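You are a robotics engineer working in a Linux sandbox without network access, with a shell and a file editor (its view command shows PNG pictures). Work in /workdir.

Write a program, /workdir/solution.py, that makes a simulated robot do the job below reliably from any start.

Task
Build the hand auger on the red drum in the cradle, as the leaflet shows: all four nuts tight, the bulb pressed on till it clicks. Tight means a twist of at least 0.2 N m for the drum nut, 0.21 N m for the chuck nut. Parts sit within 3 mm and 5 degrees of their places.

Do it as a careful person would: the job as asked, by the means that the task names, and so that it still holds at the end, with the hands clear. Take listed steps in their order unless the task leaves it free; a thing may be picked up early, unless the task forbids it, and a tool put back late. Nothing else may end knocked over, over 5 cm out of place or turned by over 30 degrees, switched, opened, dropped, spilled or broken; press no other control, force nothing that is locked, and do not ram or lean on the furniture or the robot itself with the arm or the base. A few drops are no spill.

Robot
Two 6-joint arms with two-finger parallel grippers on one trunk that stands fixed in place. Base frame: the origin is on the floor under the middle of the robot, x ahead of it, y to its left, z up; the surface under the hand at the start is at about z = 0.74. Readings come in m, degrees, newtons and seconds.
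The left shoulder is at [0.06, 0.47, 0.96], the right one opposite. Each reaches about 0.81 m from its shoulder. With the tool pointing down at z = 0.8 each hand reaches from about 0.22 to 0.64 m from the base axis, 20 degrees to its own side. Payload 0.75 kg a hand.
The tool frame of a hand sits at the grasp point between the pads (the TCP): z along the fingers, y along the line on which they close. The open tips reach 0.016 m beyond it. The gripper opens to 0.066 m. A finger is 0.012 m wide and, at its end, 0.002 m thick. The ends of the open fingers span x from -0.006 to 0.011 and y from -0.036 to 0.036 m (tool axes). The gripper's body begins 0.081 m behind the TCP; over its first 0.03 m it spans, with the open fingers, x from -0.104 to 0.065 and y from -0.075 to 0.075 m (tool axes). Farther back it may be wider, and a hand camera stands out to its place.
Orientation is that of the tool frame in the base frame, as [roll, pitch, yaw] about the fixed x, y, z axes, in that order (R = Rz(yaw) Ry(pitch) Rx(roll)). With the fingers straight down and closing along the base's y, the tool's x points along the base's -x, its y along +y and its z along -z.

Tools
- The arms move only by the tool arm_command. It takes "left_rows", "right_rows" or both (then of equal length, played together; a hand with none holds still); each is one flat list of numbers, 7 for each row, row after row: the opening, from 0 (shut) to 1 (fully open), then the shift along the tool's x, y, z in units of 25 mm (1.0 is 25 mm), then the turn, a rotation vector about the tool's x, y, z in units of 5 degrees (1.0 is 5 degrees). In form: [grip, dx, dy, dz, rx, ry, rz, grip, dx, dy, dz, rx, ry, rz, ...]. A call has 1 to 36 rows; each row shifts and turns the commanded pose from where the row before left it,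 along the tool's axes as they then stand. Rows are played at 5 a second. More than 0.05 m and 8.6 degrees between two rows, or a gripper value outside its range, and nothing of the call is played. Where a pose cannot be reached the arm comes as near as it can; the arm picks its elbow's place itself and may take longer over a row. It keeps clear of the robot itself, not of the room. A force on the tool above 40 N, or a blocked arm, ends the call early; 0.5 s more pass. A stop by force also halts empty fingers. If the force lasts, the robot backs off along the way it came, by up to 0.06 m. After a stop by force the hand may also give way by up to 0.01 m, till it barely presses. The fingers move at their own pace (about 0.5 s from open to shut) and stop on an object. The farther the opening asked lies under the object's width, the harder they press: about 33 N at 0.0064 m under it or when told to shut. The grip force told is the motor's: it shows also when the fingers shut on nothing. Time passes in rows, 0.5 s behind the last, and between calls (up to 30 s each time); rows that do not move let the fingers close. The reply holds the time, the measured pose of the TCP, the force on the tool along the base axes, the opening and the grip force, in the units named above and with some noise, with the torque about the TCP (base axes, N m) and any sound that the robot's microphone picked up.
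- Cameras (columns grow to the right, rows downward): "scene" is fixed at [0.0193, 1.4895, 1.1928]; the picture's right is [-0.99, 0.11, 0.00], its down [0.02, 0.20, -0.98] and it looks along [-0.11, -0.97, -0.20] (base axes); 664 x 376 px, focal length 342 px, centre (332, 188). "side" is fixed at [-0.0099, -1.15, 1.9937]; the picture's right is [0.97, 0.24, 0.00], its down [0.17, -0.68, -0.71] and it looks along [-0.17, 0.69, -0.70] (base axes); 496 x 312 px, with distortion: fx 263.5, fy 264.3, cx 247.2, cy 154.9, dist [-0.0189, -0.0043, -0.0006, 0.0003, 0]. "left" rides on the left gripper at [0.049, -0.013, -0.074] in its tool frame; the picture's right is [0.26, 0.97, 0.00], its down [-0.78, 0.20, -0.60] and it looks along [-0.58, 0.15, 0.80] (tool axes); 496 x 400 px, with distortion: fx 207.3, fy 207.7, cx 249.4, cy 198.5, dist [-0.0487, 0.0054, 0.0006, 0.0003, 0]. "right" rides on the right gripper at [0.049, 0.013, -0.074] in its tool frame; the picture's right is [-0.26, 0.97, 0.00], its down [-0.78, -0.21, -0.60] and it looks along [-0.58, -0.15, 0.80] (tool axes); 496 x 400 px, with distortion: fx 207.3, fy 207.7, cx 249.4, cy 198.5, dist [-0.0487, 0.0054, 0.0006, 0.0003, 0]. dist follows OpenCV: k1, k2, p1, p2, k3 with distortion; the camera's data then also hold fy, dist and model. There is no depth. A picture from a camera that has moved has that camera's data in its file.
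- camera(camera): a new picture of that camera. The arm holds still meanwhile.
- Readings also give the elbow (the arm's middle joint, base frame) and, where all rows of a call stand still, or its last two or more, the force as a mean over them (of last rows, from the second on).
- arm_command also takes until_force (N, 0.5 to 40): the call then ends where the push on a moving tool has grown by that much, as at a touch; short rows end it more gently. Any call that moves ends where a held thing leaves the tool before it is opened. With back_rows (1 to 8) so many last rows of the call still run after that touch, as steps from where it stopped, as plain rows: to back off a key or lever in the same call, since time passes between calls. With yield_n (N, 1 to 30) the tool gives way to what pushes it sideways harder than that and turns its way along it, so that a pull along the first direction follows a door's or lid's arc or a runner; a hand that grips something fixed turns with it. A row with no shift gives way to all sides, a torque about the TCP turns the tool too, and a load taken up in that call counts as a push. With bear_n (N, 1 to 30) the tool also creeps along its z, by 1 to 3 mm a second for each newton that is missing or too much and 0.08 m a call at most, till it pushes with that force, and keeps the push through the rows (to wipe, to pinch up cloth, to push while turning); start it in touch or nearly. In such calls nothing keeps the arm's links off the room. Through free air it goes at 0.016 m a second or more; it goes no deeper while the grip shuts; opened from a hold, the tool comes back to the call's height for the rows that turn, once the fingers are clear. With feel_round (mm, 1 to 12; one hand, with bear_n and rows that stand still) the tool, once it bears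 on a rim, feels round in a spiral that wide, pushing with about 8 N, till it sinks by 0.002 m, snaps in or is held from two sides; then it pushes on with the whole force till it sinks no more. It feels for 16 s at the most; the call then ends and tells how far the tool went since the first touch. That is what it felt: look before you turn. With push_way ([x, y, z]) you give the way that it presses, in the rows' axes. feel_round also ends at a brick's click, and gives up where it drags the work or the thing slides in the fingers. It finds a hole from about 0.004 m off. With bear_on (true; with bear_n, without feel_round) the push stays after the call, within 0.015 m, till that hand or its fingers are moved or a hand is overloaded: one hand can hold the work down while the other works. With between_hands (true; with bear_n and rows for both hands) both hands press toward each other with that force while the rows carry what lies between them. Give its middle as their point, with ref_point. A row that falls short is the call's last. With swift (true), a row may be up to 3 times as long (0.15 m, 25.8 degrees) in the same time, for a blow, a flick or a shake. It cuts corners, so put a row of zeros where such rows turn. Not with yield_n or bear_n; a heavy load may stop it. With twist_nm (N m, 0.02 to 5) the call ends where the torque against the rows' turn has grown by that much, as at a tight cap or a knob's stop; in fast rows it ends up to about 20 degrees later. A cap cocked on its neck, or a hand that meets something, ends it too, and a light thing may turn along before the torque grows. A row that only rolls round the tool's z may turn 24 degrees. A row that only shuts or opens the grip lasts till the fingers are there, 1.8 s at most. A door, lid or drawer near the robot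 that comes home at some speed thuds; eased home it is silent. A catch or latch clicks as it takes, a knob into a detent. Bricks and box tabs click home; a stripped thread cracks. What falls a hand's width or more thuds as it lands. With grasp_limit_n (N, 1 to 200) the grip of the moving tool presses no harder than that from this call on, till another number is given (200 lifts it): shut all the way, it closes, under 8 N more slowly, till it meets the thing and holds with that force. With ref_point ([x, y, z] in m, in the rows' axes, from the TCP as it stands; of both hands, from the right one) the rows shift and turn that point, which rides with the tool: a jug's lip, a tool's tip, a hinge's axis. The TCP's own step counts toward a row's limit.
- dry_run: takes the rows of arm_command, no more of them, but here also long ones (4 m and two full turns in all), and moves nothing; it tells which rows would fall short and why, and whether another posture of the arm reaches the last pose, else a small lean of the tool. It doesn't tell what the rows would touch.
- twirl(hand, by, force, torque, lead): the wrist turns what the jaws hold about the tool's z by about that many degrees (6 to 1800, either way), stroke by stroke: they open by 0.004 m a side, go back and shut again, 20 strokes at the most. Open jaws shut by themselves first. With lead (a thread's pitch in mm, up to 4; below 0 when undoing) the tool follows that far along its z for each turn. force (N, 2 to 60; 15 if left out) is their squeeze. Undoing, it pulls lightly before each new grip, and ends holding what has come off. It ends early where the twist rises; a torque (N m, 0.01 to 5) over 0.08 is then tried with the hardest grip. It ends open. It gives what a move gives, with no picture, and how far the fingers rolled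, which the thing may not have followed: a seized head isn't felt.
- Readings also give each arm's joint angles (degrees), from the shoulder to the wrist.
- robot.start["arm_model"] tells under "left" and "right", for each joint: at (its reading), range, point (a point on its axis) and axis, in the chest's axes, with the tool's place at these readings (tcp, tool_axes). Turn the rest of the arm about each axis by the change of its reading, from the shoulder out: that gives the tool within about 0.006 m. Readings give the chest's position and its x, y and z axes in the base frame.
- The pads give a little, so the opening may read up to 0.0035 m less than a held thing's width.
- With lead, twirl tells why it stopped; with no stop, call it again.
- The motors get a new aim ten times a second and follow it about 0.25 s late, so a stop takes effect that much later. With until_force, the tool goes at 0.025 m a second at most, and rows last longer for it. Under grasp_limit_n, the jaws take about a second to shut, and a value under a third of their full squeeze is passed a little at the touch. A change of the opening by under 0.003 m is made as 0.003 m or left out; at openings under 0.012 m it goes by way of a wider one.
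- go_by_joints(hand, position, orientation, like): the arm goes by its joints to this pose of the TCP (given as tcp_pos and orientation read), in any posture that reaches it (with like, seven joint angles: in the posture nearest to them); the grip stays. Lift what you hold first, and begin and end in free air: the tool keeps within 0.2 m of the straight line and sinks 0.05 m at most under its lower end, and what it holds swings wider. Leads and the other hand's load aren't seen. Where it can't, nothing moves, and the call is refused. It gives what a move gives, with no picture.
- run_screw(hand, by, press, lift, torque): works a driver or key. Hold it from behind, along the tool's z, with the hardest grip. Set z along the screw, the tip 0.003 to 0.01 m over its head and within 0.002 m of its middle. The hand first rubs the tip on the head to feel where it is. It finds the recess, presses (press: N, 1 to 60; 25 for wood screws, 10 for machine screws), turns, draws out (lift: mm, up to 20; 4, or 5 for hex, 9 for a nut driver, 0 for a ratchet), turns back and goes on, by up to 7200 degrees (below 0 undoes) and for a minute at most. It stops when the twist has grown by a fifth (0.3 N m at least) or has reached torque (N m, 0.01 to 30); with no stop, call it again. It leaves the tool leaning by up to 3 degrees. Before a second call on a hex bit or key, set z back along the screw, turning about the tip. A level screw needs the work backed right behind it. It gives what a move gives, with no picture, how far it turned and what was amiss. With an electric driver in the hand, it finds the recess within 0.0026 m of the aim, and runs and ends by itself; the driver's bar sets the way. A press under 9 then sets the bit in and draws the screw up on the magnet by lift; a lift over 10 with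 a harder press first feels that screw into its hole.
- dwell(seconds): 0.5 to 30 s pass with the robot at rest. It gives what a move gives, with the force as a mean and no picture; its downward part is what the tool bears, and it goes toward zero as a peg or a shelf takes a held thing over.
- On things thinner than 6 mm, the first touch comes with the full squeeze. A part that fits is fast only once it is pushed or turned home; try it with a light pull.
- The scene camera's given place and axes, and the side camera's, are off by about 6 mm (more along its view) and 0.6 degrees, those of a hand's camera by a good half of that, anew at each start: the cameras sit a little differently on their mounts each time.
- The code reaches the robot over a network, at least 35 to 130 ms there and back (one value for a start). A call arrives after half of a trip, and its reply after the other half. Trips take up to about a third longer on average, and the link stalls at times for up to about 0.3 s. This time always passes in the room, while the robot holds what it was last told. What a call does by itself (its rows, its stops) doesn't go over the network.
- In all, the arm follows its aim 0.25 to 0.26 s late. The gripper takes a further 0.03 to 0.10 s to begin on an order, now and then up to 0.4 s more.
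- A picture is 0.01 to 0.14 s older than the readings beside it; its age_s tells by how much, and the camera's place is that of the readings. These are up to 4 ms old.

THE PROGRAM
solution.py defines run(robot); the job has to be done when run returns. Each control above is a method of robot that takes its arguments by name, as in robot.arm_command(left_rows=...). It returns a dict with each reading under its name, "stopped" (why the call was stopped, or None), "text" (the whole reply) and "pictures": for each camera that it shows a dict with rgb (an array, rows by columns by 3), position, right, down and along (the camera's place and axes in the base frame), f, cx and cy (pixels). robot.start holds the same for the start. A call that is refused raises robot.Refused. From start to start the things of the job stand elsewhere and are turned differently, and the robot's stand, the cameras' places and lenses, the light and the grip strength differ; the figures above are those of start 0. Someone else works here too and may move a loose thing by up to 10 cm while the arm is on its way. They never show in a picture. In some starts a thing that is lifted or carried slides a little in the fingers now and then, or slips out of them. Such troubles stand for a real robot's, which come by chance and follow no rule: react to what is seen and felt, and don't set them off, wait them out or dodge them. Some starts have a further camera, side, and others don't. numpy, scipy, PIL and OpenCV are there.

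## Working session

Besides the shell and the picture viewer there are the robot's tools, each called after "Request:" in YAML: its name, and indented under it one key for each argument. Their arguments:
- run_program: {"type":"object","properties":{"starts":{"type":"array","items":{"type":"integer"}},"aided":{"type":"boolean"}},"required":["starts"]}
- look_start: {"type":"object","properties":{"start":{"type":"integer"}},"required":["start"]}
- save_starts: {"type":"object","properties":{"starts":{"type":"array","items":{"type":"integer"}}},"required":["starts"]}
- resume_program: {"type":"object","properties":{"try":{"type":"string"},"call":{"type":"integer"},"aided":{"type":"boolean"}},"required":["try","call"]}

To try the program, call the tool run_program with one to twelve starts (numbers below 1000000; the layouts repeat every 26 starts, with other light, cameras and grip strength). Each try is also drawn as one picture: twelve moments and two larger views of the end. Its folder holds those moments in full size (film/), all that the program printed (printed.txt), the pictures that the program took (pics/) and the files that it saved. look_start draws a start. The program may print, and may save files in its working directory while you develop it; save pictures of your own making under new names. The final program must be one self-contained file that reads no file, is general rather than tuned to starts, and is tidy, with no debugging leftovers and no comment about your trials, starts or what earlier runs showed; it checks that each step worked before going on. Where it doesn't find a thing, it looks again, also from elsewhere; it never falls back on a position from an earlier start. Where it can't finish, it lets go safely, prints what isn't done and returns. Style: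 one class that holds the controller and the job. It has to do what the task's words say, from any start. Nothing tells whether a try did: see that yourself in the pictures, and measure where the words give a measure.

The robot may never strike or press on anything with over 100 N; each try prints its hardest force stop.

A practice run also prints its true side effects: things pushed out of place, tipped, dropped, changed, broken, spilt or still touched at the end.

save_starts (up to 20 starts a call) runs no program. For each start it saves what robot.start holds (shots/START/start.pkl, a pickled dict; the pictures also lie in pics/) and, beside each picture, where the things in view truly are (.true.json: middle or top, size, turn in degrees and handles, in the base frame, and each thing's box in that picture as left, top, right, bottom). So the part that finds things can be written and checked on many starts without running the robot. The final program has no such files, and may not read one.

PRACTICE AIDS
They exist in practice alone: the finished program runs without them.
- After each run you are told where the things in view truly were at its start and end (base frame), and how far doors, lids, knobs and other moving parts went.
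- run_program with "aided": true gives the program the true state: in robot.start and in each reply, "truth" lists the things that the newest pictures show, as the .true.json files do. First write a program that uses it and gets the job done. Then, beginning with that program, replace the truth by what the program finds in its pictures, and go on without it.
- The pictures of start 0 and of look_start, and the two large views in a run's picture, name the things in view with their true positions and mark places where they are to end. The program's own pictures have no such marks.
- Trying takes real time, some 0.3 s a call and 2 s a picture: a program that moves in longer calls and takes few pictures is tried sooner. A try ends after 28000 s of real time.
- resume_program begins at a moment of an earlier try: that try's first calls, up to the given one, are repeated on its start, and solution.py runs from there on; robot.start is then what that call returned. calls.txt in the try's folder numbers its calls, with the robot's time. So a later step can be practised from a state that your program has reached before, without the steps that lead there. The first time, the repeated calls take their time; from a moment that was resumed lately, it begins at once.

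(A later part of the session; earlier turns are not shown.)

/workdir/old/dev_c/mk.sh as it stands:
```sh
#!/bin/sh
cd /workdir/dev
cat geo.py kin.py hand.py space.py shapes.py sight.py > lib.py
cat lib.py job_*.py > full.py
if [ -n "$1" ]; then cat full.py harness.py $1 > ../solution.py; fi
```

```bash
cd /workdir; ls; ls dev tmp; wc -l dev/*.py; cat dev/mk.sh; cat dev/geo.py dev/kin.py
```

```text
dev
old
pics
runs
shots
solution.py
start0
tmp
dev:
__pycache__
base.py
dbg.py
e1.py
e10.py
e11.py
e12.py
e13.py
e14.py
e2.py
e3.py
e4.py
e5.py
e6.py
e7.py
e8.py
e9.py
full.py
geo.py
hand.py
harness.py
harness_old.py
job_0.py
job_1.py
job_2.py
job_3.py
job_4.py
kin.py
lib.py
mk.sh
scan.py
shapefit.py
shapes.py
sight.py
space.py
t1.py

tmp:
A.npy
a.png
a.py
a1.py
a2.py
a3.py
a4.py
a5.py
all.txt
b.png
cr.py
cr2.py
crop.py
crops.py
d1.py
d2.py
d3.py
d4.py
dbg1.py
dbg2.py
ditems.pkl
ditems2.pkl
ed.py
f.sh
f1.py
f2.py
f3.py
f4.py
fa.txt
far.py
fb.txt
feas.py
feas2.py
g.py
id.py
j1.py
j2.py
jd.pkl
jq.py
k.py
lg.py
loc.py
m.py
m0.png
m1.png
m2.png
map0.png
map1.png
map10.png
map11.png
map12.png
map13.png
map14.png
map15.png
map16.png
map17.png
map18.png
map19.png
map2.png
map20.png
map21.png
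map22.png
map23.png
map24.png
map25.png
map3.png
map4.png
map5.png
map6.png
map7.png
map8.png
map9.png
mont.py
mounts.pkl
o.py
o1.txt
o2.txt
p1.py
p2.py
p3.py
plan_all.py
pnp.py
q1.py
q2.py
q3.py
r1.py
r2.py
r3.py
rake.py
rp.py
s1.py
sh.py
tq.py
tq2.py
tq3.py
tq4.py
tt.py
v.png
v1.png
v2.png
v3.png
v4.png
v_bulb.png
v_chuck.png
v_collet.png
v_grip.png
v_nut.png
v_ring.png
vs.py
z2.py
zoom.py
    74 dev/base.py
    34 dev/dbg.py
    27 dev/e1.py
    17 dev/e10.py
    18 dev/e11.py
     8 dev/e12.py
    26 dev/e13.py
    54 dev/e14.py
    18 dev/e2.py
    16 dev/e3.py
    15 dev/e4.py
    20 dev/e5.py
    29 dev/e6.py
     9 dev/e7.py
    21 dev/e8.py
    20 dev/e9.py
  1778 dev/full.py
   313 dev/geo.py
    84 dev/hand.py
   132 dev/harness.py
   211 dev/harness_old.py
   315 dev/job_0.py
   225 dev/job_1.py
   232 dev/job_2.py
   132 dev/job_3.py
    65 dev/job_4.py
    74 dev/kin.py
   809 dev/lib.py
   156 dev/scan.py
    45 dev/shapefit.py
   118 dev/shapes.py
    29 dev/sight.py
    35 dev/space.py
    59 dev/t1.py
  5218 total
#!/bin/sh
cd /workdir/dev
cat geo.py kin.py hand.py space.py shapes.py sight.py scan.py > lib.py
cat lib.py job_*.py > full.py
if [ -n "$1" ]; then cat full.py harness.py $1 > ../solution.py; fi
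from itertools import product
from types import SimpleNamespace as Bag

import cv2
import numpy as np
from scipy.ndimage import distance_transform_edt, map_coordinates
from scipy.optimize import least_squares
from scipy.spatial import ConvexHull
from scipy.spatial.transform import Rotation

MM = 0.001
UP = np.array([0.0, 0.0, 1.0])


# ---------------------------------------------------------------- frames

def unit(v):
    return v / np.maximum(np.linalg.norm(v, axis=-1, keepdims=True), 1e-12)


def turn(axis, degrees):
    """Rotation matrix about the x, y or z axis."""
    c, s = np.cos(np.radians(degrees)), np.sin(np.radians(degrees))
    if axis == 'x':
        return np.array([[1, 0, 0], [0, c, -s], [0, s, c]])
    if axis == 'y':
        return np.array([[c, 0, s], [0, 1, 0], [-s, 0, c]])
    return np.array([[c, -s, 0], [s, c, 0], [0, 0, 1]])


def spin(vector):
    """Rotation matrix of a rotation vector in degrees."""
    return cv2.Rodrigues(np.radians(np.asarray(vector, float)))[0]


def spin_of(rotation):
    return np.degrees(Rotation.from_matrix(rotation).as_rotvec())


def pose(position=(0, 0, 0), rotation=np.eye(3)):
    matrix = np.zeros(rotation.shape[:-2] + (4, 4))
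    matrix[..., :3, :3], matrix[..., :3, 3], matrix[..., 3, 3] = rotation, position, 1
    return matrix


def inverse(matrix):
    return pose(-matrix[:3, :3].T @ matrix[:3, 3], matrix[:3, :3].T)


def carry(matrix, points):
    return np.asarray(points) @ matrix[:3, :3].T + matrix[:3, 3]


def nudged(matrix, change):
    """A pose shifted (m) and turned (degrees) about its own origin, along the outer axes."""
    return pose(matrix[:3, 3] + change[:3], spin(change[3:6]) @ matrix[:3, :3])


def wrap(degrees, period=360):
    return (degrees + period / 2) % period - period / 2


def heading(v):
    return np.degrees(np.arctan2(v[1], v[0]))


def polar(radius, degrees, z=0.0):
    return np.array([radius * np.cos(np.radians(degrees)), radius * np.sin(np.radians(degrees)), z])


# ---------------------------------------------------------------- solids

def lathe(outline, at=(0, 0, 0)):
    """A solid of revolution about z from a closed (radius, height) outline in mm."""
    return Bag(outline=np.array(outline, float) * MM, at=np.array(at, float) * MM)


def hull(corners):
    """A convex solid from its corners in mm."""
    points = np.array(corners, float) * MM
    convex = ConvexHull(points)
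    edges = []
    for face, (simplex, neighbours) in enumerate(zip(convex.simplices, convex.neighbors)):
        for k, other in enumerate(neighbours):
            if other > face and convex.equations[face, :3] @ convex.equations[other, :3] < 0.995:
                edges.append((*points[np.delete(simplex, k)], convex.equations[face, :3], convex.equations[other, :3]))
    return Bag(outline=None, planes=np.unique(convex.equations.round(7), axis=0), edges=np.array(edges), points=points)


def wire(*lines):
    """Bare straight edges between corners in mm, which hide nothing."""
    return Bag(outline=None, planes=None, lines=np.array(lines, float) * MM)


def placed(shape, place):
    """The solids of an upright shape, moved to a place."""
    return [hull(carry(place, solid.points) / MM) if solid.outline is None else Bag(outline=solid.outline, at=carry(place, solid.at))
            for solid in shape]


def cast(shape, origin, rays):
    """Distance along each unit ray to the first surface of a shape (a list of solids)."""
    nearest = np.full(len(rays), np.inf)
    with np.errstate(all='ignore'):
        for solid in shape:
            if solid.outline is None and solid.planes is None:
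                continue
            if solid.outline is None:
                slope = rays @ solid.planes[:, :3].T
                t = -(solid.planes[:, :3] @ origin + solid.planes[:, 3]) / slope
                enter, leave = np.where(slope < 0, t, 0).max(1), np.where(slope >= 0, t, np.inf).min(1)
                nearest = np.minimum(nearest, np.where((enter < leave) & (enter > 0), enter, np.inf))
                continue
            o = origin - solid.at
            a, b, c = (rays[:, :2] ** 2).sum(1), rays[:, :2] @ o[:2], o[:2] @ o[:2]
            for (r0, z0), (r1, z1) in zip(solid.outline, np.roll(solid.outline, -1, 0)):
                if z0 == z1:
                    t = (z0 - o[2]) / rays[:, 2]
                    square = a * t * t + 2 * b * t + c
                    hits = [(t, (square - r0 * r0) * (square - r1 * r1) <= 0)]
                elif r0 or r1:
                    k = (r1 - r0) / (z1 - z0)
                    u, v = k * rays[:, 2], r0 + k * (o[2] - z0)
                    root = np.sqrt((b - u * v) ** 2 - (a - u * u) * (c - v * v))
                    both = [(u * v - b + s * root) / (a - u * u) for s in (-1, 1)]
                    hits = [(t, (o[2] + t * rays[:, 2] - z0) * (o[2] + t * rays[:, 2] - z1) <= 0) for t in both]
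                else:
                    continue
                for t, valid in hits:
                    nearest = np.where(valid & (t > 0) & (t < nearest), t, nearest)
    return nearest


def edge_points(shape, eye, spacing):
    """Points and tangents on the creases and limbs of a shape as it is seen from the eye."""
    points, tangents = [], []

    def line(a, b):
        count = int(np.linalg.norm(np.cross(b - a, unit(a - eye))) / spacing + 0.5)
        if count:
            points.append(a + np.outer((np.arange(count) + 0.5) / count, b - a))
            tangents.append(np.tile(unit(b - a), (count, 1)))

    for solid in shape:
        if solid.outline is None and solid.planes is None:
            for a, b in solid.lines:
                line(a, b)
            continue
        if solid.outline is None:
            for a, b, one, two in solid.edges:
                facing = one @ (eye - a), two @ (eye - a)
                if max(facing) > 0 and (min(facing) < 0 or one @ two < 0.6):
                    line(a, b)
            continue
        o = eye - solid.at
        for (r0, z0), (r1, z1) in zip(solid.outline, np.roll(solid.outline, -1, 0)):
            if r0:
                angles = np.linspace(0, 2 * np.pi, max(10, int(2 * np.pi * r0 / spacing)), endpoint=False)
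                ring = np.c_[np.cos(angles), np.sin(angles), 0 * angles]
                points.append(solid.at + r0 * ring + z0 * UP)
                tangents.append(np.cross(UP, ring))
            if z1 > z0 and (r0 or r1):
                cosine = (r0 + (r1 - r0) / (z1 - z0) * (o[2] - z0)) / max(np.hypot(o[0], o[1]), 1e-9)
                for side in (-1, 1) if abs(cosine) < 1 else ():
                    angle = heading(o) + side * np.degrees(np.arccos(cosine))
                    line(solid.at + polar(r0, angle, z0), solid.at + polar(r1, angle, z1))
    return np.vstack(points), np.vstack(tangents)


# ---------------------------------------------------------------- pictures

def make_view(picture):
    """A picture with its lens and its camera's pose as read."""
    rotation = Rotation.from_matrix(np.array([picture['right'], picture['down'], picture['along']]).T).as_matrix()
    return Bag(rgb=np.asarray(picture['rgb']).astype(np.float32), pose=pose(picture['position'], rotation),
               focal=np.array([picture['f'], picture.get('fy', picture['f'])]),
               centre=np.array([picture['cx'], picture['cy']]), dist=np.array(picture.get('dist', np.zeros(5)), float))


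def distort(view, xy):
    k1, k2, p1, p2, k3 = view.dist
    x, y = xy[..., 0], xy[..., 1]
    r = np.minimum(x * x + y * y, 4)
    scale = 1 + r * (k1 + r * (k2 + r * k3))
    return np.stack([x * scale + 2 * p1 * x * y + p2 * (r + 2 * x * x), y * scale + 2 * p2 * x * y + p1 * (r + 2 * y * y)], -1)


def project(view, points):
    """Pixels of points that are given in the camera's frame."""
    return distort(view, points[..., :2] / np.maximum(points[..., 2:], 1e-4)) * view.focal + view.centre - 0.5


def rays_of(view, pixels):
    wanted = (np.asarray(pixels, float) + 0.5 - view.centre) / view.focal
    xy = wanted
    for _ in range(6):
        xy = xy + wanted - distort(view, xy)
    return unit(np.concatenate([xy, np.ones_like(xy[..., :1])], -1))


def sample(image, pixels):
    flat = np.asarray(pixels, np.float32).reshape(len(pixels), -1, 2)
    values = cv2.remap(image, flat, None, cv2.INTER_LINEAR, borderMode=cv2.BORDER_REPLICATE)
    return values.reshape(pixels.shape[:-1] + image.shape[2:])


def depth_of(things, rays):
    """Distance to the nearest of some (shape, pose in the camera's frame) along each ray."""
    depth = np.full(len(rays), np.inf)
    for shape, place in things:
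        depth = np.minimum(depth, cast(shape, inverse(place)[:3, 3], rays @ place[:3, :3]))
    return depth


def contour(view, shape, place, screens=(), step=2.5):
    """The visible edges of a shape at a pose in the camera's frame; screens may hide some of them."""
    eye = inverse(place)[:3, 3]
    local, tangents = edge_points(shape, eye, step * np.linalg.norm(eye) / view.focal[0])
    points = carry(place, local)
    pixels = project(view, points)
    along = project(view, carry(place, local + 1e-4 * tangents)) - pixels
    normals = unit(along[:, ::-1] * [1, -1])
    reach = np.linalg.norm(points, axis=1)
    keep = (points[:, 2] > 0.01) & (pixels > 4).all(1) & (pixels < np.array(view.rgb.shape[1::-1]) - 5).all(1)
    index = np.flatnonzero(keep)
    local, pixels, normals, reach = local[keep], pixels[keep], normals[keep], reach[keep]
    offsets = np.array([-0.1, 0.1, -1.5, 1.5])
    rays = rays_of(view, pixels + offsets[:, None, None] * normals).reshape(-1, 3)
    own = depth_of([(shape, place)], rays).reshape(4, -1) - reach
    other = depth_of(screens, rays).reshape(4, -1) - reach
    slack = 0.004 * reach + 0.3 * MM
    keep = (own[:2].max(0) > -slack) & (other.min(0) > -3 * MM)
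    side = np.isinf(own[1]).astype(int) - np.isinf(own[0])
    inner = (side == 0) & np.isfinite(own).any(0)
    keep &= ~inner | np.isfinite(own).all(0)
    normals = normals * np.where(side < 0, -1, 1)[:, None]
    return Bag(local=local[keep], pixels=pixels[keep], normals=normals[keep], outer=~inner[keep], index=index[keep])


def edge_strength(view, pixels, normals, reach):
    """Colour slope across each edge point, every half pixel within reach of it."""
    steps = np.arange(-reach - 1, reach + 1.01, 0.5)
    line = pixels[:, None] + steps[:, None] * normals[:, None]
    aside = normals[:, None, ::-1] * [1, -1]
    colours = sum(sample(view.rgb, line + k * aside) for k in (-0.9, 0, 0.9)) / 3
    slope = (colours[:, 4:] + colours[:, 3:-1] - colours[:, 1:-3] - colours[:, :-4]) / 3
    return steps[2:-2], np.linalg.norm(slope, axis=2)


def match_edges(view, edges, reach):
    """For each edge point the offset to the picture's likeliest edge, and how much to trust it."""
    steps, strength = edge_strength(view, edges.pixels, edges.normals, np.ceil(reach) + 1)
    left, middle, right = strength[:, :-2], strength[:, 1:-1], strength[:, 2:]
    score = ((middle >= left) & (middle > right)) * middle / (middle + 25) * np.exp(-(steps[1:-1] / reach) ** 2)
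    rows, best = np.arange(len(score)), score.argmax(1)
    a, b, c = left[rows, best], middle[rows, best], right[rows, best]
    offset = steps[1:-1][best] + 0.25 * (a - c) / np.minimum(a - 2 * b + c, -1e-6)
    trust = (score[rows, best] > 0) * np.clip((b - 4) / 12, 0, 1)
    return np.where(trust > 0, offset, 0), trust


def fit(layout, spread, reaches=(5, 3, 2, 1.5, 1.5), start=None):
    """Fits parameters so that modelled edges meet those in the pictures.

    layout(x) lists (view, shape, pose in the camera's frame, screens); spread is each parameter's prior deviation from zero.
    """
    spread = np.array(spread, float)
    x = np.zeros(len(spread)) if start is None else np.array(start, float)
    result = Bag(x=x, score=0.0, scores=[], count=0, error=spread, covariance=np.diag(spread ** 2))
    for reach in reaches:
        items = layout(x)
        varied = [layout(x + 0.01 * spread * e) for e in np.eye(len(x))]
        slopes, offsets, weights, scores = [], [], [], []
        for k, (view, shape, place, screens) in enumerate(items):
            edges = contour(view, shape, place, screens)
            if len(edges.local) < 3:
                scores.append(0.0)
                continue
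            offset, trust = match_edges(view, edges, reach)
            moved = np.array([project(view, carry(other[k][2], edges.local)) for other in varied])
            slopes.append(((moved - edges.pixels) * edges.normals).sum(2).T / 0.01)
            offsets.append(offset)
            weights.append(trust * np.where(edges.outer, 1.0, 0.4))
            scores.append(np.average(trust * (abs(offset) < 1), weights=np.where(edges.outer, 1.0, 0.2)))
        if not slopes:
            return result
        slope, offset, weight = np.vstack(slopes), np.concatenate(offsets), np.concatenate(weights)
        step = np.zeros(len(x))
        for scale in np.array([1, 0.6, 0.4, 0.3, 0.3]) * reach:
            w = weight / (1 + ((offset - slope @ step) / scale) ** 2) ** 2
            normal = slope.T @ (slope * w[:, None]) + np.eye(len(x))
            step = np.linalg.solve(normal, slope.T @ (w * offset) - x / spread)
        x = x + step * spread
        covariance = np.linalg.inv(normal) * np.outer(spread, spread)
        result = Bag(x=x, score=float(np.mean(scores)), scores=scores, count=len(offset), error=np.sqrt(np.diag(covariance)),
                     covariance=covariance, rms=np.sqrt(np.average((offset - slope @ step) ** 2, weights=w + 1e-9)))
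    return result


def best_shift(view, edges, reach):
    """The shift in the picture, within reach, that lays the edge points best on edges."""
    smooth = cv2.GaussianBlur(view.rgb, (0, 0), 1.0)
    dx, dy = cv2.Sobel(smooth, -1, 1, 0) / 8, cv2.Sobel(smooth, -1, 0, 1) / 8
    pad = reach + 1
    dx, dy = (cv2.copyMakeBorder(d, pad, pad, pad, pad, cv2.BORDER_CONSTANT) for d in (dx, dy))
    total = np.zeros((2 * reach + 1,) * 2)
    for (u, v), (nx, ny), outer in zip(edges.pixels.round().astype(int) + 1, edges.normals, edges.outer):
        window = slice(v, v + 2 * reach + 1), slice(u, u + 2 * reach + 1)
        across = np.linalg.norm(dx[window] * nx + dy[window] * ny, axis=2)
        along = np.linalg.norm(dx[window] * ny - dy[window] * nx, axis=2)
        total += (1.0 if outer else 0.4) * np.maximum(across - along, 0) / (across + 8)
    v, u = np.unravel_index(total.argmax(), total.shape)
    return np.array([u, v]) - reach, total.max() / max(np.where(edges.outer, 1.0, 0.4).sum(), 1)


# ---------------------------------------------------------------- the arms

UPPER_ARM, FOREARM, HAND = np.array([0.0595, 0.0, 0.3]), 0.3, 0.1997
LOWEST = np.array([-105, -50, 16, -170, 8, -172.0])
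HIGHEST = np.array([105, 68, 145, 170, 123, 172.0])
STIFFNESS = np.array([1.9, 1.9, 3.3, 0.7, 1.1, 0.4])
FRICTION = np.array([0.28, 2.2, 1.6, 0.1, 0.24, 0.05])
IDLE_TORQUE = np.array([0, -0.6, -0.1, 0, 0, 0])
SAG = np.array([0, 2.3, 0.7, 1.0, -1.0, 0])
ONSET = np.array([0.05, 0.03, 0.2, 0.3, 0.3, 0.3])
DOWN = np.diag([-1.0, 1.0, -1.0])
OPENING = 0.066


def chain(arm, q):
    """The elbow, the wrist, the six joint axes and the tool's pose at some joint angles."""
    waist = turn('z', q[0])
    elbow = arm.shoulder + waist @ turn('y', q[1]) @ UPPER_ARM
    forearm = waist @ turn('y', q[1] + q[2]) @ turn('z', q[3])
    wrist = elbow + FOREARM * forearm[:, 2]
    tool = forearm @ turn('y', q[4]) @ turn('z', q[5])
    axes = np.array([UP, waist[:, 1], waist[:, 1], forearm[:, 2], forearm[:, 1], tool[:, 2]])
    return elbow, wrist, axes, pose(wrist + HAND * tool[:, 2], tool)


def forward(arm, q):
    return chain(arm, q)[3]


def jacobian(arm, q, point=(0, 0, 0)):
    """Shift (m) of a point of the tool and turn (degrees) of the tool for a degree of each joint."""
    elbow, wrist, axes, tool = chain(arm, q)
    levers = carry(tool, point) - np.array([arm.shoulder, arm.shoulder, elbow, wrist, wrist, wrist])
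    return np.vstack([np.radians(np.cross(axes, levers)).T, axes.T])


def backward(arm, tool):
    """Joint angles for a tool pose, or for each in a list; they are not numbers where the arm is too short."""
    x, y, z = (tool[..., :3, 3] - HAND * tool[..., :3, 2] - arm.shoulder).T
    upper, kink = np.linalg.norm(UPPER_ARM), np.arctan2(UPPER_ARM[0], UPPER_ARM[2])
    cosine = (x * x + y * y + z * z - upper ** 2 - FOREARM ** 2) / (2 * upper * FOREARM)
    bend, waist = np.arccos(np.where(abs(cosine) < 1, cosine, np.nan)), np.arctan2(y, x)
    lean = np.arctan2(np.hypot(x, y), z) - np.arctan2(FOREARM * np.sin(bend), upper + FOREARM * cosine)
    c, s, axes = np.cos(waist), np.sin(waist), tool[..., :3, :3].T
    out, aside = c * axes[:, 0] + s * axes[:, 1], c * axes[:, 1] - s * axes[:, 0]
    c, s = np.cos(lean + bend), np.sin(lean + bend)
    under, along = c * out - s * axes[:, 2], s * out + c * axes[:, 2]
    return np.degrees([waist, lean - kink, bend + kink, np.arctan2(aside[2], under[2]), np.arccos(np.clip(along[2], -1, 1)),
                       np.arctan2(along[1], -along[0])]).T


def strain(q):
    """How badly an arm does fine work at some joint angles: stretched, with a straight wrist or near a joint's end."""
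    cost = np.maximum(45 - q[..., 2], 0) / 15 + np.maximum(30 - q[..., 4], 0) / 10 + abs(q[..., 3]) / 120
    cost = cost + np.maximum(abs(q) - HIGHEST + 12, 0)[..., 3:].sum(-1) / 6
    return np.where(((LOWEST < q) & (q < HIGHEST)).all(-1), cost, np.inf)


def attitude(azimuth, tilt, roll=0.0):
    """A tool that points down, leant by tilt so that its fingers point toward the azimuth, then rolled."""
    return turn('z', azimuth) @ turn('y', -tilt) @ DOWN @ turn('z', roll)


def between(a, b, share):
    change = spin_of(b[:3, :3] @ a[:3, :3].T)
    return nudged(a, share * np.r_[b[:3, 3] - a[:3, 3], change])


def apart(a, b):
    """Distance (m) and angle (degrees) between two poses."""
    cosine = (np.trace(a[:3, :3].T @ b[:3, :3]) - 1) / 2
    return np.linalg.norm(a[:3, 3] - b[:3, 3]), np.degrees(np.arccos(np.clip(cosine, -1, 1)))
```

```bash
cd /workdir; cat dev/hand.py dev/space.py
```

```text
# ---------------------------------------------------------------- the gripper

FINGERS = [[hull([(x, side * y, z) for x, y, z in [(-3.1, 0, 16), (6.65, 0, 16), (-3.1, 1.9, 16), (6.65, 1.9, 16),
                                                    (-27, 6.6, -50), (22, 6.6, -50), (-27, 31, -50), (20, 31, -50)]]),
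            hull([(x, side * y, z) for x, z in [(12, -24), (27, -33), (32, -42), (30, -51), (24, -75), (-22, -75), (-27, -50)]
                  for y in (1.6 - z / 10, 34)])] for side in (1, -1)]
FINGER_EDGES = [[wire([(-3.75, side * 0.13, 14.2), (-19, side * 4.4, -28)], [(-0.7, 0, 16), (4.2, 0, 16)],
                      [(7.2, side * 3.2, 13.1), (11.7, side * 13.1, -9.2)])] for side in (1, -1)]


def box_points(x, y, z, spacing):
    """Points (m) on the faces of a box whose spans are given in mm."""
    lines = [np.linspace(low, high, int(np.ceil(abs(high - low) / spacing)) + 1) for low, high in (x, y, z)]
    points = np.stack(np.meshgrid(*lines), -1).reshape(-1, 3)
    return points[((points == points.min(0)) | (points == points.max(0))).any(1)] * MM


def finger_points():
    depths = [-75, -50, -33, -20, 16]
    bounds = [(-22, -27, -21, -16.1, -3.1), (24, 32, 27, 13.9, 6.7), (9, 6.6, 4.9, 3.6, 0), (34, 34, 25, 17.9, 1.9)]
    slices = []
    for z in (16, 12, 8, 3, -2, -8, -14, -20, -27, -34, -42, -50, -62, -75):
        x0, x1, y0, y1 = (np.interp(z, depths, bound) for bound in bounds)
        slices.append(box_points((x0, x1), (y0, y1), (z, z), 6 if z > -25 else 11))
    return np.vstack(slices)


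FINGER_POINTS = finger_points()
BODY_POINTS = {side: np.vstack([box_points(*spans, 12) for spans in [
    ((-15, 33), (-75, 75), (-105, -75)), ((-40, 25), (-25, 25), (-225, -105)),
    ((-110, -40), (-21, 21), (-140, -85)), ((42, 66), (-24 * side, 0), (-92, -69))]]) for side in (1, -1)}
FOREARM_RADIUS = 0.042
HAND_BALLS = np.array([(0, 0, 0, 35), (0, 0, -45, 60), (0, 0, -90, 80), (-80, 0, -110, 45), (0, 0, -150, 50), (0, 0, -210, 50)]) * MM
PAD, NIP, TIP = np.array([[1, 0, 7], [3, 0, 12.5], [6.65, 0, 16]]) * MM
FLANK = np.array([0.4, 11.6, -6]) * MM


def hand_points(side, opening):
    finger = FINGER_POINTS + [0, opening / 2, 0]
    return np.vstack([finger, finger * [1, -1, 1], BODY_POINTS[side]])


def finger_places(mount, opening):
    """The poses of the two fingers in the hand camera's frame."""
    return [inverse(mount) @ pose([0, side * opening / 2, 0]) for side in (1, -1)]


def fit_mount(views, mount):
    """The hand camera's true pose on the tool, from pictures of the fingers at several openings, the widest first."""
    def moved(x):
        return nudged(mount, np.r_[x[:3] * MM, x[3:]])

    def layout(x):
        return [(view, shape, place, ()) for view in views
                for shape, place in zip(FINGER_EDGES, finger_places(moved(x), view.opening))]

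    wide, narrow = (cv2.GaussianBlur(view.rgb, (0, 0), 1) + 1 for view in views[:2])
    gain = np.median((narrow / wide).reshape(-1, 3), axis=0)
    change = np.minimum(4 * np.linalg.norm(narrow / gain - wide, axis=2), 100).astype(np.float32)
    tip, seen = np.array([0.002, 0, 0.016]), []
    for view, shape, place, _ in layout(np.zeros(6))[2:4]:
        shift = best_shift(Bag(rgb=cv2.merge([change] * 3)), contour(view, shape, place), 16)[0]
        seen.append(project(view, carry(place, tip)) + shift)
    spread = np.array([3, 3, 3, 0.2, 0.2, 0.2])
    rough = least_squares(lambda x: np.r_[(np.array([project(view, carry(place, tip)) for view, _, place, _ in layout(x)[2:4]])
                                           - seen).ravel(), x / spread], np.zeros(6)).x
    found = fit(layout, 2 * spread, (3, 2, 1.5, 1.2), rough)
    return moved(found.x), found.score


def hand_at(place, point, azimuth, tilt):
    """The tool's pose that has a point of the tool at a place."""
    rotation = attitude(azimuth, tilt)
    return pose(place - rotation @ point, rotation)


def flank_at(place, facing, lean, side):
    """The tool's pose that has a finger's outer flank upright at a place, seen from an azimuth, and leant along it."""
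    normal, along = unit(np.array([0, side, 0.441])), unit(np.array([0, -0.441 * side, 1]))
    inward, down = -polar(1, facing), turn('z', facing) @ turn('x', -lean) @ -UP
    rotation = np.c_[inward, down, np.cross(inward, down)] @ np.c_[normal, along, np.cross(normal, along)].T
    return pose(place - rotation @ (FLANK * [1, side, 1]), rotation)


# ---------------------------------------------------------------- room

GRID_STEP, FAR = 0.004, 0.07
GRID = [np.arange(low, high, GRID_STEP, dtype=np.float32) for low, high in ((0.1, 0.86), (-0.7, 0.7), (0.736, 1.06))]
TABLE = 0.740


def bare_space():
    """Distances, up to FAR, from the robot's stand."""
    return np.repeat(np.minimum(np.maximum(GRID[0][:, None, None] - 0.165, GRID[2] - 0.9), FAR), len(GRID[1]), 1)


def stamp(space, posts):
    """Puts upright cylinders (x, y, radius, foot, top) into a grid of distances."""
    for x, y, radius, foot, top in posts:
        spans = (x - radius, x + radius), (y - radius, y + radius), (foot, top)
        box = tuple(slice(*np.searchsorted(line, (low - FAR, high + FAR))) for line, (low, high) in zip(GRID, spans))
        xs, ys, zs = (line[part] for line, part in zip(GRID, box))
        radial, upright = np.hypot(xs[:, None, None] - x, ys[:, None] - y) - radius, np.maximum(zs - top, foot - zs)
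        np.minimum(space[box], np.maximum(radial.astype(np.float32), upright.astype(np.float32)), out=space[box])
    return space


def gaps(space, points):
    """How far each point is from what stands on the table."""
    cells = (points.reshape(-1, 3) - [line[0] for line in GRID]) / GRID_STEP
    return map_coordinates(space, cells.T, order=1, mode='nearest').reshape(points.shape[:-1])


def clearance(space, places, points):
    """How far some points stay from everything, the table included, at each of some places."""
    points = points @ places[:, :3, :3].transpose(0, 2, 1) + places[:, None, :3, 3]
    return np.minimum(gaps(space, points), points[..., 2] - TABLE).min(1)
```

```bash
cd /workdir; cat dev/shapes.py dev/sight.py
```

```text
# ---------------------------------------------------------------- the parts (mm, from the middle of each one's foot)

RIM, STUD_CIRCLE, HOVER, MARGIN = 0.803, 82.0, 0.04, 0.012
NUT_SEAT, STUD_TOP, COLLAR, SHOULDER, NECK_TOP, CABLE_TOP = 0.0043, 0.0193, 0.0547, 0.1105, 0.1259, 0.177
LUGS, HANDLE, CABLE_SLACK = (0, 120, 240), -112, {'cover': 0.6 * MM, 'collet': 0.25 * MM}
TILTS, AZIMUTHS = np.arange(-45, 141, 5), np.arange(0, 360, 5)
ATTITUDES = np.array([[attitude(azimuth, tilt) for azimuth in AZIMUTHS] for tilt in TILTS])
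USUAL = np.tile(((TILTS >= 10) & (TILTS <= 55))[:, None], (2, 1, 1))


def lug(azimuth, low, high):
    outline = [(65.6, 11.7), (65.6, -11.7)] + [polar(9.7, angle)[:2] + [STUD_CIRCLE, 0] for angle in (-90, -45, 0, 45, 90)]
    return hull([turn('z', azimuth) @ [x, y, z] for x, y in outline for z in (low, high)])


def hold(height, width, pad=PAD, aside=0, out=0):
    """A way to grip a part: across a width, with a point of the pads at a height on its axis, aside from that or out along x.

    It lists the tool's poses in the part's frame, by tilt and azimuth.
    """
    points = np.array([polar(aside, azimuth + 90, height) + [out, 0, 0] for azimuth in AZIMUTHS]) * MM
    return Bag(tools=pose(points - ATTITUDES @ pad, ATTITUDES), width=width * MM, pad=pad, aside=aside)


def misses(points, posts):
    radial = np.hypot(points[:, :1] - posts[:, 0], points[:, 1:2] - posts[:, 1]) - posts[:, 2]
    return np.maximum(radial, np.maximum(points[:, 2:] - posts[:, 4], posts[:, 3] - points[:, 2:])).min() > 0.003


def kind(name, shape, posts, holds=(), tilt=35, period=0, weight=0.0):
    """A kind of part.

    Posts are upright cylinders (x, y, radius, foot, top) that hold it, for keeping clear. It is built in with the first of its
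    holds, best with the hand at that tilt; the others get it out of tight places. It looks the same after a turn by its period.
    """
    posts = np.array(posts, float) * MM
    for way in holds:
        body = np.vstack([hand_points(1, way.width + MARGIN), BODY_POINTS[-1][-60:]])
        way.clear = np.array([[bool(way.aside) or misses(carry(tool, body), posts) for tool in row[:None if period == 360 else 1]]
                              for row in way.tools])
    return Bag(name=name, shape=shape, posts=posts, holds=holds, width=holds and holds[0].width, tilt=tilt, period=period,
               weight=weight, bulk=posts[0, 2] + 0.02 * (period == 360))


def around(radius, low, high):
    return [(*polar(STUD_CIRCLE, azimuth)[:2], radius, low, high) for azimuth in LUGS]


DRUM = kind('drum',
            [lathe([(0, -18.5), (66.9, -18.5), (66.9, 0), (64.7, 0), (64.7, -16.5), (0, -16.5)])]
            + [lug(azimuth, -5.5, 0) for azimuth in LUGS]
            + [lathe([(0, 0), (2.65, 0), (2.65, 18.6), (1.95, 19.3), (0, 19.3)], polar(STUD_CIRCLE, azimuth)) for azimuth in LUGS],
            [(0, 0, 67, -19, 0), (0, 0, 57, -63, -19)] + around(11, -6, 0) + around(3, 0, 19.5)
            + [(x, y, 22, -63, -19) for x in (-37, 37) for y in (-37, 37)]
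            + [(x, y, 19, -63, -54) for x in (-26, 0, 26) for y in (-62, 62)], period=120)
COIL = kind('coil',
            [lathe([(38.6, 0), (59.4, 0), (61.2, 1.7), (61.2, 28.6), (59.4, 30.3), (38.6, 30.3)]),
             lathe([(0, 58), (2.6, 58), (2.6, 196), (0, 196)])],
            [(0, 0, 64, 0, 31), (0, 0, 40, 30, 42), (0, 0, 20, 30, 54), (0, 0, 3.2, 0, 196)],
            [hold(175, 5.2)], tilt=25, weight=5.2)
CABLE = COIL.shape[1:]
COVER = kind('cover',
             [lathe([(0, 0), (67, 0), (67, 15.3), (18.5, 50.3), (18.5, 54.7), (12.1, 54.7), (12.1, 110.5), (9.6, 110.5),
                     (9.6, 125.9), (4, 125.9), (4, 90), (0, 90)])]
             + [lug(azimuth, 0, 4.3) for azimuth in LUGS]
             + [lathe([(0, 4.3), (3.4, 4.3), (3.4, 4.31), (0, 4.31)], polar(STUD_CIRCLE, azimuth)) for azimuth in LUGS],
             [(0, 0, radius, 0, 15.3 + 0.72 * (68.5 - radius)) for radius in (67, 64, 61, 57, 53, 48, 43, 37, 31, 24)]
             + [(0, 0, 18.5, 0, 55), (0, 0, 12.1, 0, 111), (0, 0, 9.6, 0, 126)] + around(10, 0, 4.5),
             [hold(97, 24.2)], tilt=45, period=120, weight=1.0)
RING = kind('ring', [lathe([(12.7, 0), (21, 0), (21, 8.3), (12.7, 8.3)])], [(0, 0, 21, 0, 8.5)],
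            [hold(6.5, 42, NIP), hold(7, 8.3, NIP, 16.8), hold(7, 8.3, NIP, -16.8)], tilt=45)
GRIP = kind('grip',
            [lathe([(12.9, 0), (19.1, 0), (19.1, 45), (12.9, 45)]),
             hull([(x, side * y, z) for x, low, high in ((16.5, 11.6, 42.4), (114.5, 0, 25.7)) for side in (1, -1)
                   for y, z in ((11.3, low + 1.5), (11.3, high - 1.5), (9.8, low), (9.8, high))])],
            [(0, 0, 19.3, 0, 45.5)] + [(x, 0, 13, 13 - 0.13 * x, 46 - 0.16 * x) for x in range(26, 110, 10)],
            [hold(28, 38.2), hold(25, 22.6, out=55), hold(18, 22.6, out=95)], tilt=42, period=360, weight=0.8)
COLLET = kind('collet', [lathe([(3.2, 0), (7.9, 0), (7.9, 9.3), (6.4, 14), (3.2, 14)])], [(0, 0, 8, 0, 14)],
              [hold(7, 15.8, NIP)], tilt=40)
NUT = kind('nut', [lathe([(3.2, 0), (6.4, 0), (6.4, 5.7), (11.6, 5.7), (12.45, 6.5), (12.45, 14.1), (11.6, 15), (3.2, 15)])],
           [(0, 0, 12.5, 5.7, 15), (0, 0, 6.5, 0, 6)], [hold(13, 24.9, NIP)])
CHUCK = kind('chuck', [lathe([(3.8, 0), (15.1, 0), (16, 0.9), (16, 28.8), (8.9, 35.9), (3.8, 35.9)])],
             [(0, 0, 16, 0, 31), (0, 0, 12, 0, 36)], [hold(19, 32), hold(25, 32, NIP)], tilt=40)
BULB = kind('bulb', [lathe([(0, 0), (6.7, 0), (6.7, 12.7), (5.3, 12.7), (9, 22), (11.5, 30), (10.4, 38), (5.4, 45.1), (0, 45.1)])],
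            [(0, 0, 12, 20, 47), (0, 0, 7, 0, 20)], [hold(30, 23), hold(32, 23, NIP)], tilt=40)


def upright(place):
    return place[2, 2] > 0.95


def post_points(posts):
    return np.array([[x, y, 0] + polar(radius, angle, z) for x, y, radius, foot, top in posts for angle in range(0, 360, 20)
                     for z in np.linspace(foot, top, 2 + int((top - foot) / 0.02))])


def posts_of(kind, place):
    """The posts that hold a part at a place."""
    if upright(place):
        middles = carry(place, kind.posts[:, :3] * [1, 1, 0])
        return np.c_[middles[:, :2], kind.posts[:, 2], kind.posts[:, 3:] + place[2, 3]]
    points = carry(place, post_points(kind.posts))
    middle = points[:, :2].mean(0)
    return np.array([[*middle, np.linalg.norm(points[:, :2] - middle, axis=1).max(), TABLE, points[:, 2].max()]])


def step(kind, seat, low, entry):
    """A part's seat in the drum's frame; it is let go between there and low above, and comes in with its foot at entry."""
    return Bag(kind=kind, seat=seat, low=low, high=entry - seat[2, 3])


STEPS = [step(COIL, pose(-UP * 0.019), 0, 0.036), step(COVER, pose(), 0, 0.195),
         *[step(NUT, pose(polar(STUD_CIRCLE * MM, azimuth, NUT_SEAT)), 0.007, 0.04) for azimuth in LUGS],
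         step(RING, pose(UP * COLLAR), 0.035, 0.192), step(GRIP, pose(UP * (COLLAR + 0.0083), turn('z', HANDLE)), 0.02, 0.192),
         step(COLLET, pose(UP * NECK_TOP), 0, 0.192), step(CHUCK, pose(UP * SHOULDER), 0.008, 0.192),
         step(BULB, pose(UP * (CABLE_TOP - 0.0085)), 0, 0.196)]


def aimed(view, place, shift):
    """A pose swung about the camera so that it moves by some pixels in the picture."""
    middle = place[:3, 3]
    axis = np.cross(unit(middle), rays_of(view, project(view, middle) + shift))
    return pose(rotation=spin(np.degrees(axis))) @ place


def edge_score(view, edges):
    if edges.outer.sum() < 8:
        return 0.0
    offset, trust = match_edges(view, edges, 2)
    return (trust * (abs(offset) < 1.5))[edges.outer].mean()


def sight(view, shape, place, reach, yaws=(0,)):
    """A large thing's pose in the camera's frame, from a guess that may be off by reach pixels and by one of some yaws."""
    edges = contour(view, shape, place, view.screens, 5)
    if len(edges.local) < 20:
        return None
    place = aimed(view, place, best_shift(view, edges, reach)[0])
    spread = [0.01, 0.01, 0.015, 4, 4, 4]
    for reaches in ((6, 4), (4, 3, 2, 1.5, 1.5)):
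        turned = [place @ pose(rotation=turn('z', yaw)) for yaw in yaws]
        place = max(turned, key=lambda guess: edge_score(view, contour(view, shape, guess, view.screens, 4)))
        found = fit(lambda x: [(view, shape, nudged(place, x), view.screens)], spread, reaches)
        found.place = place = nudged(place, found.x)
    return found
```

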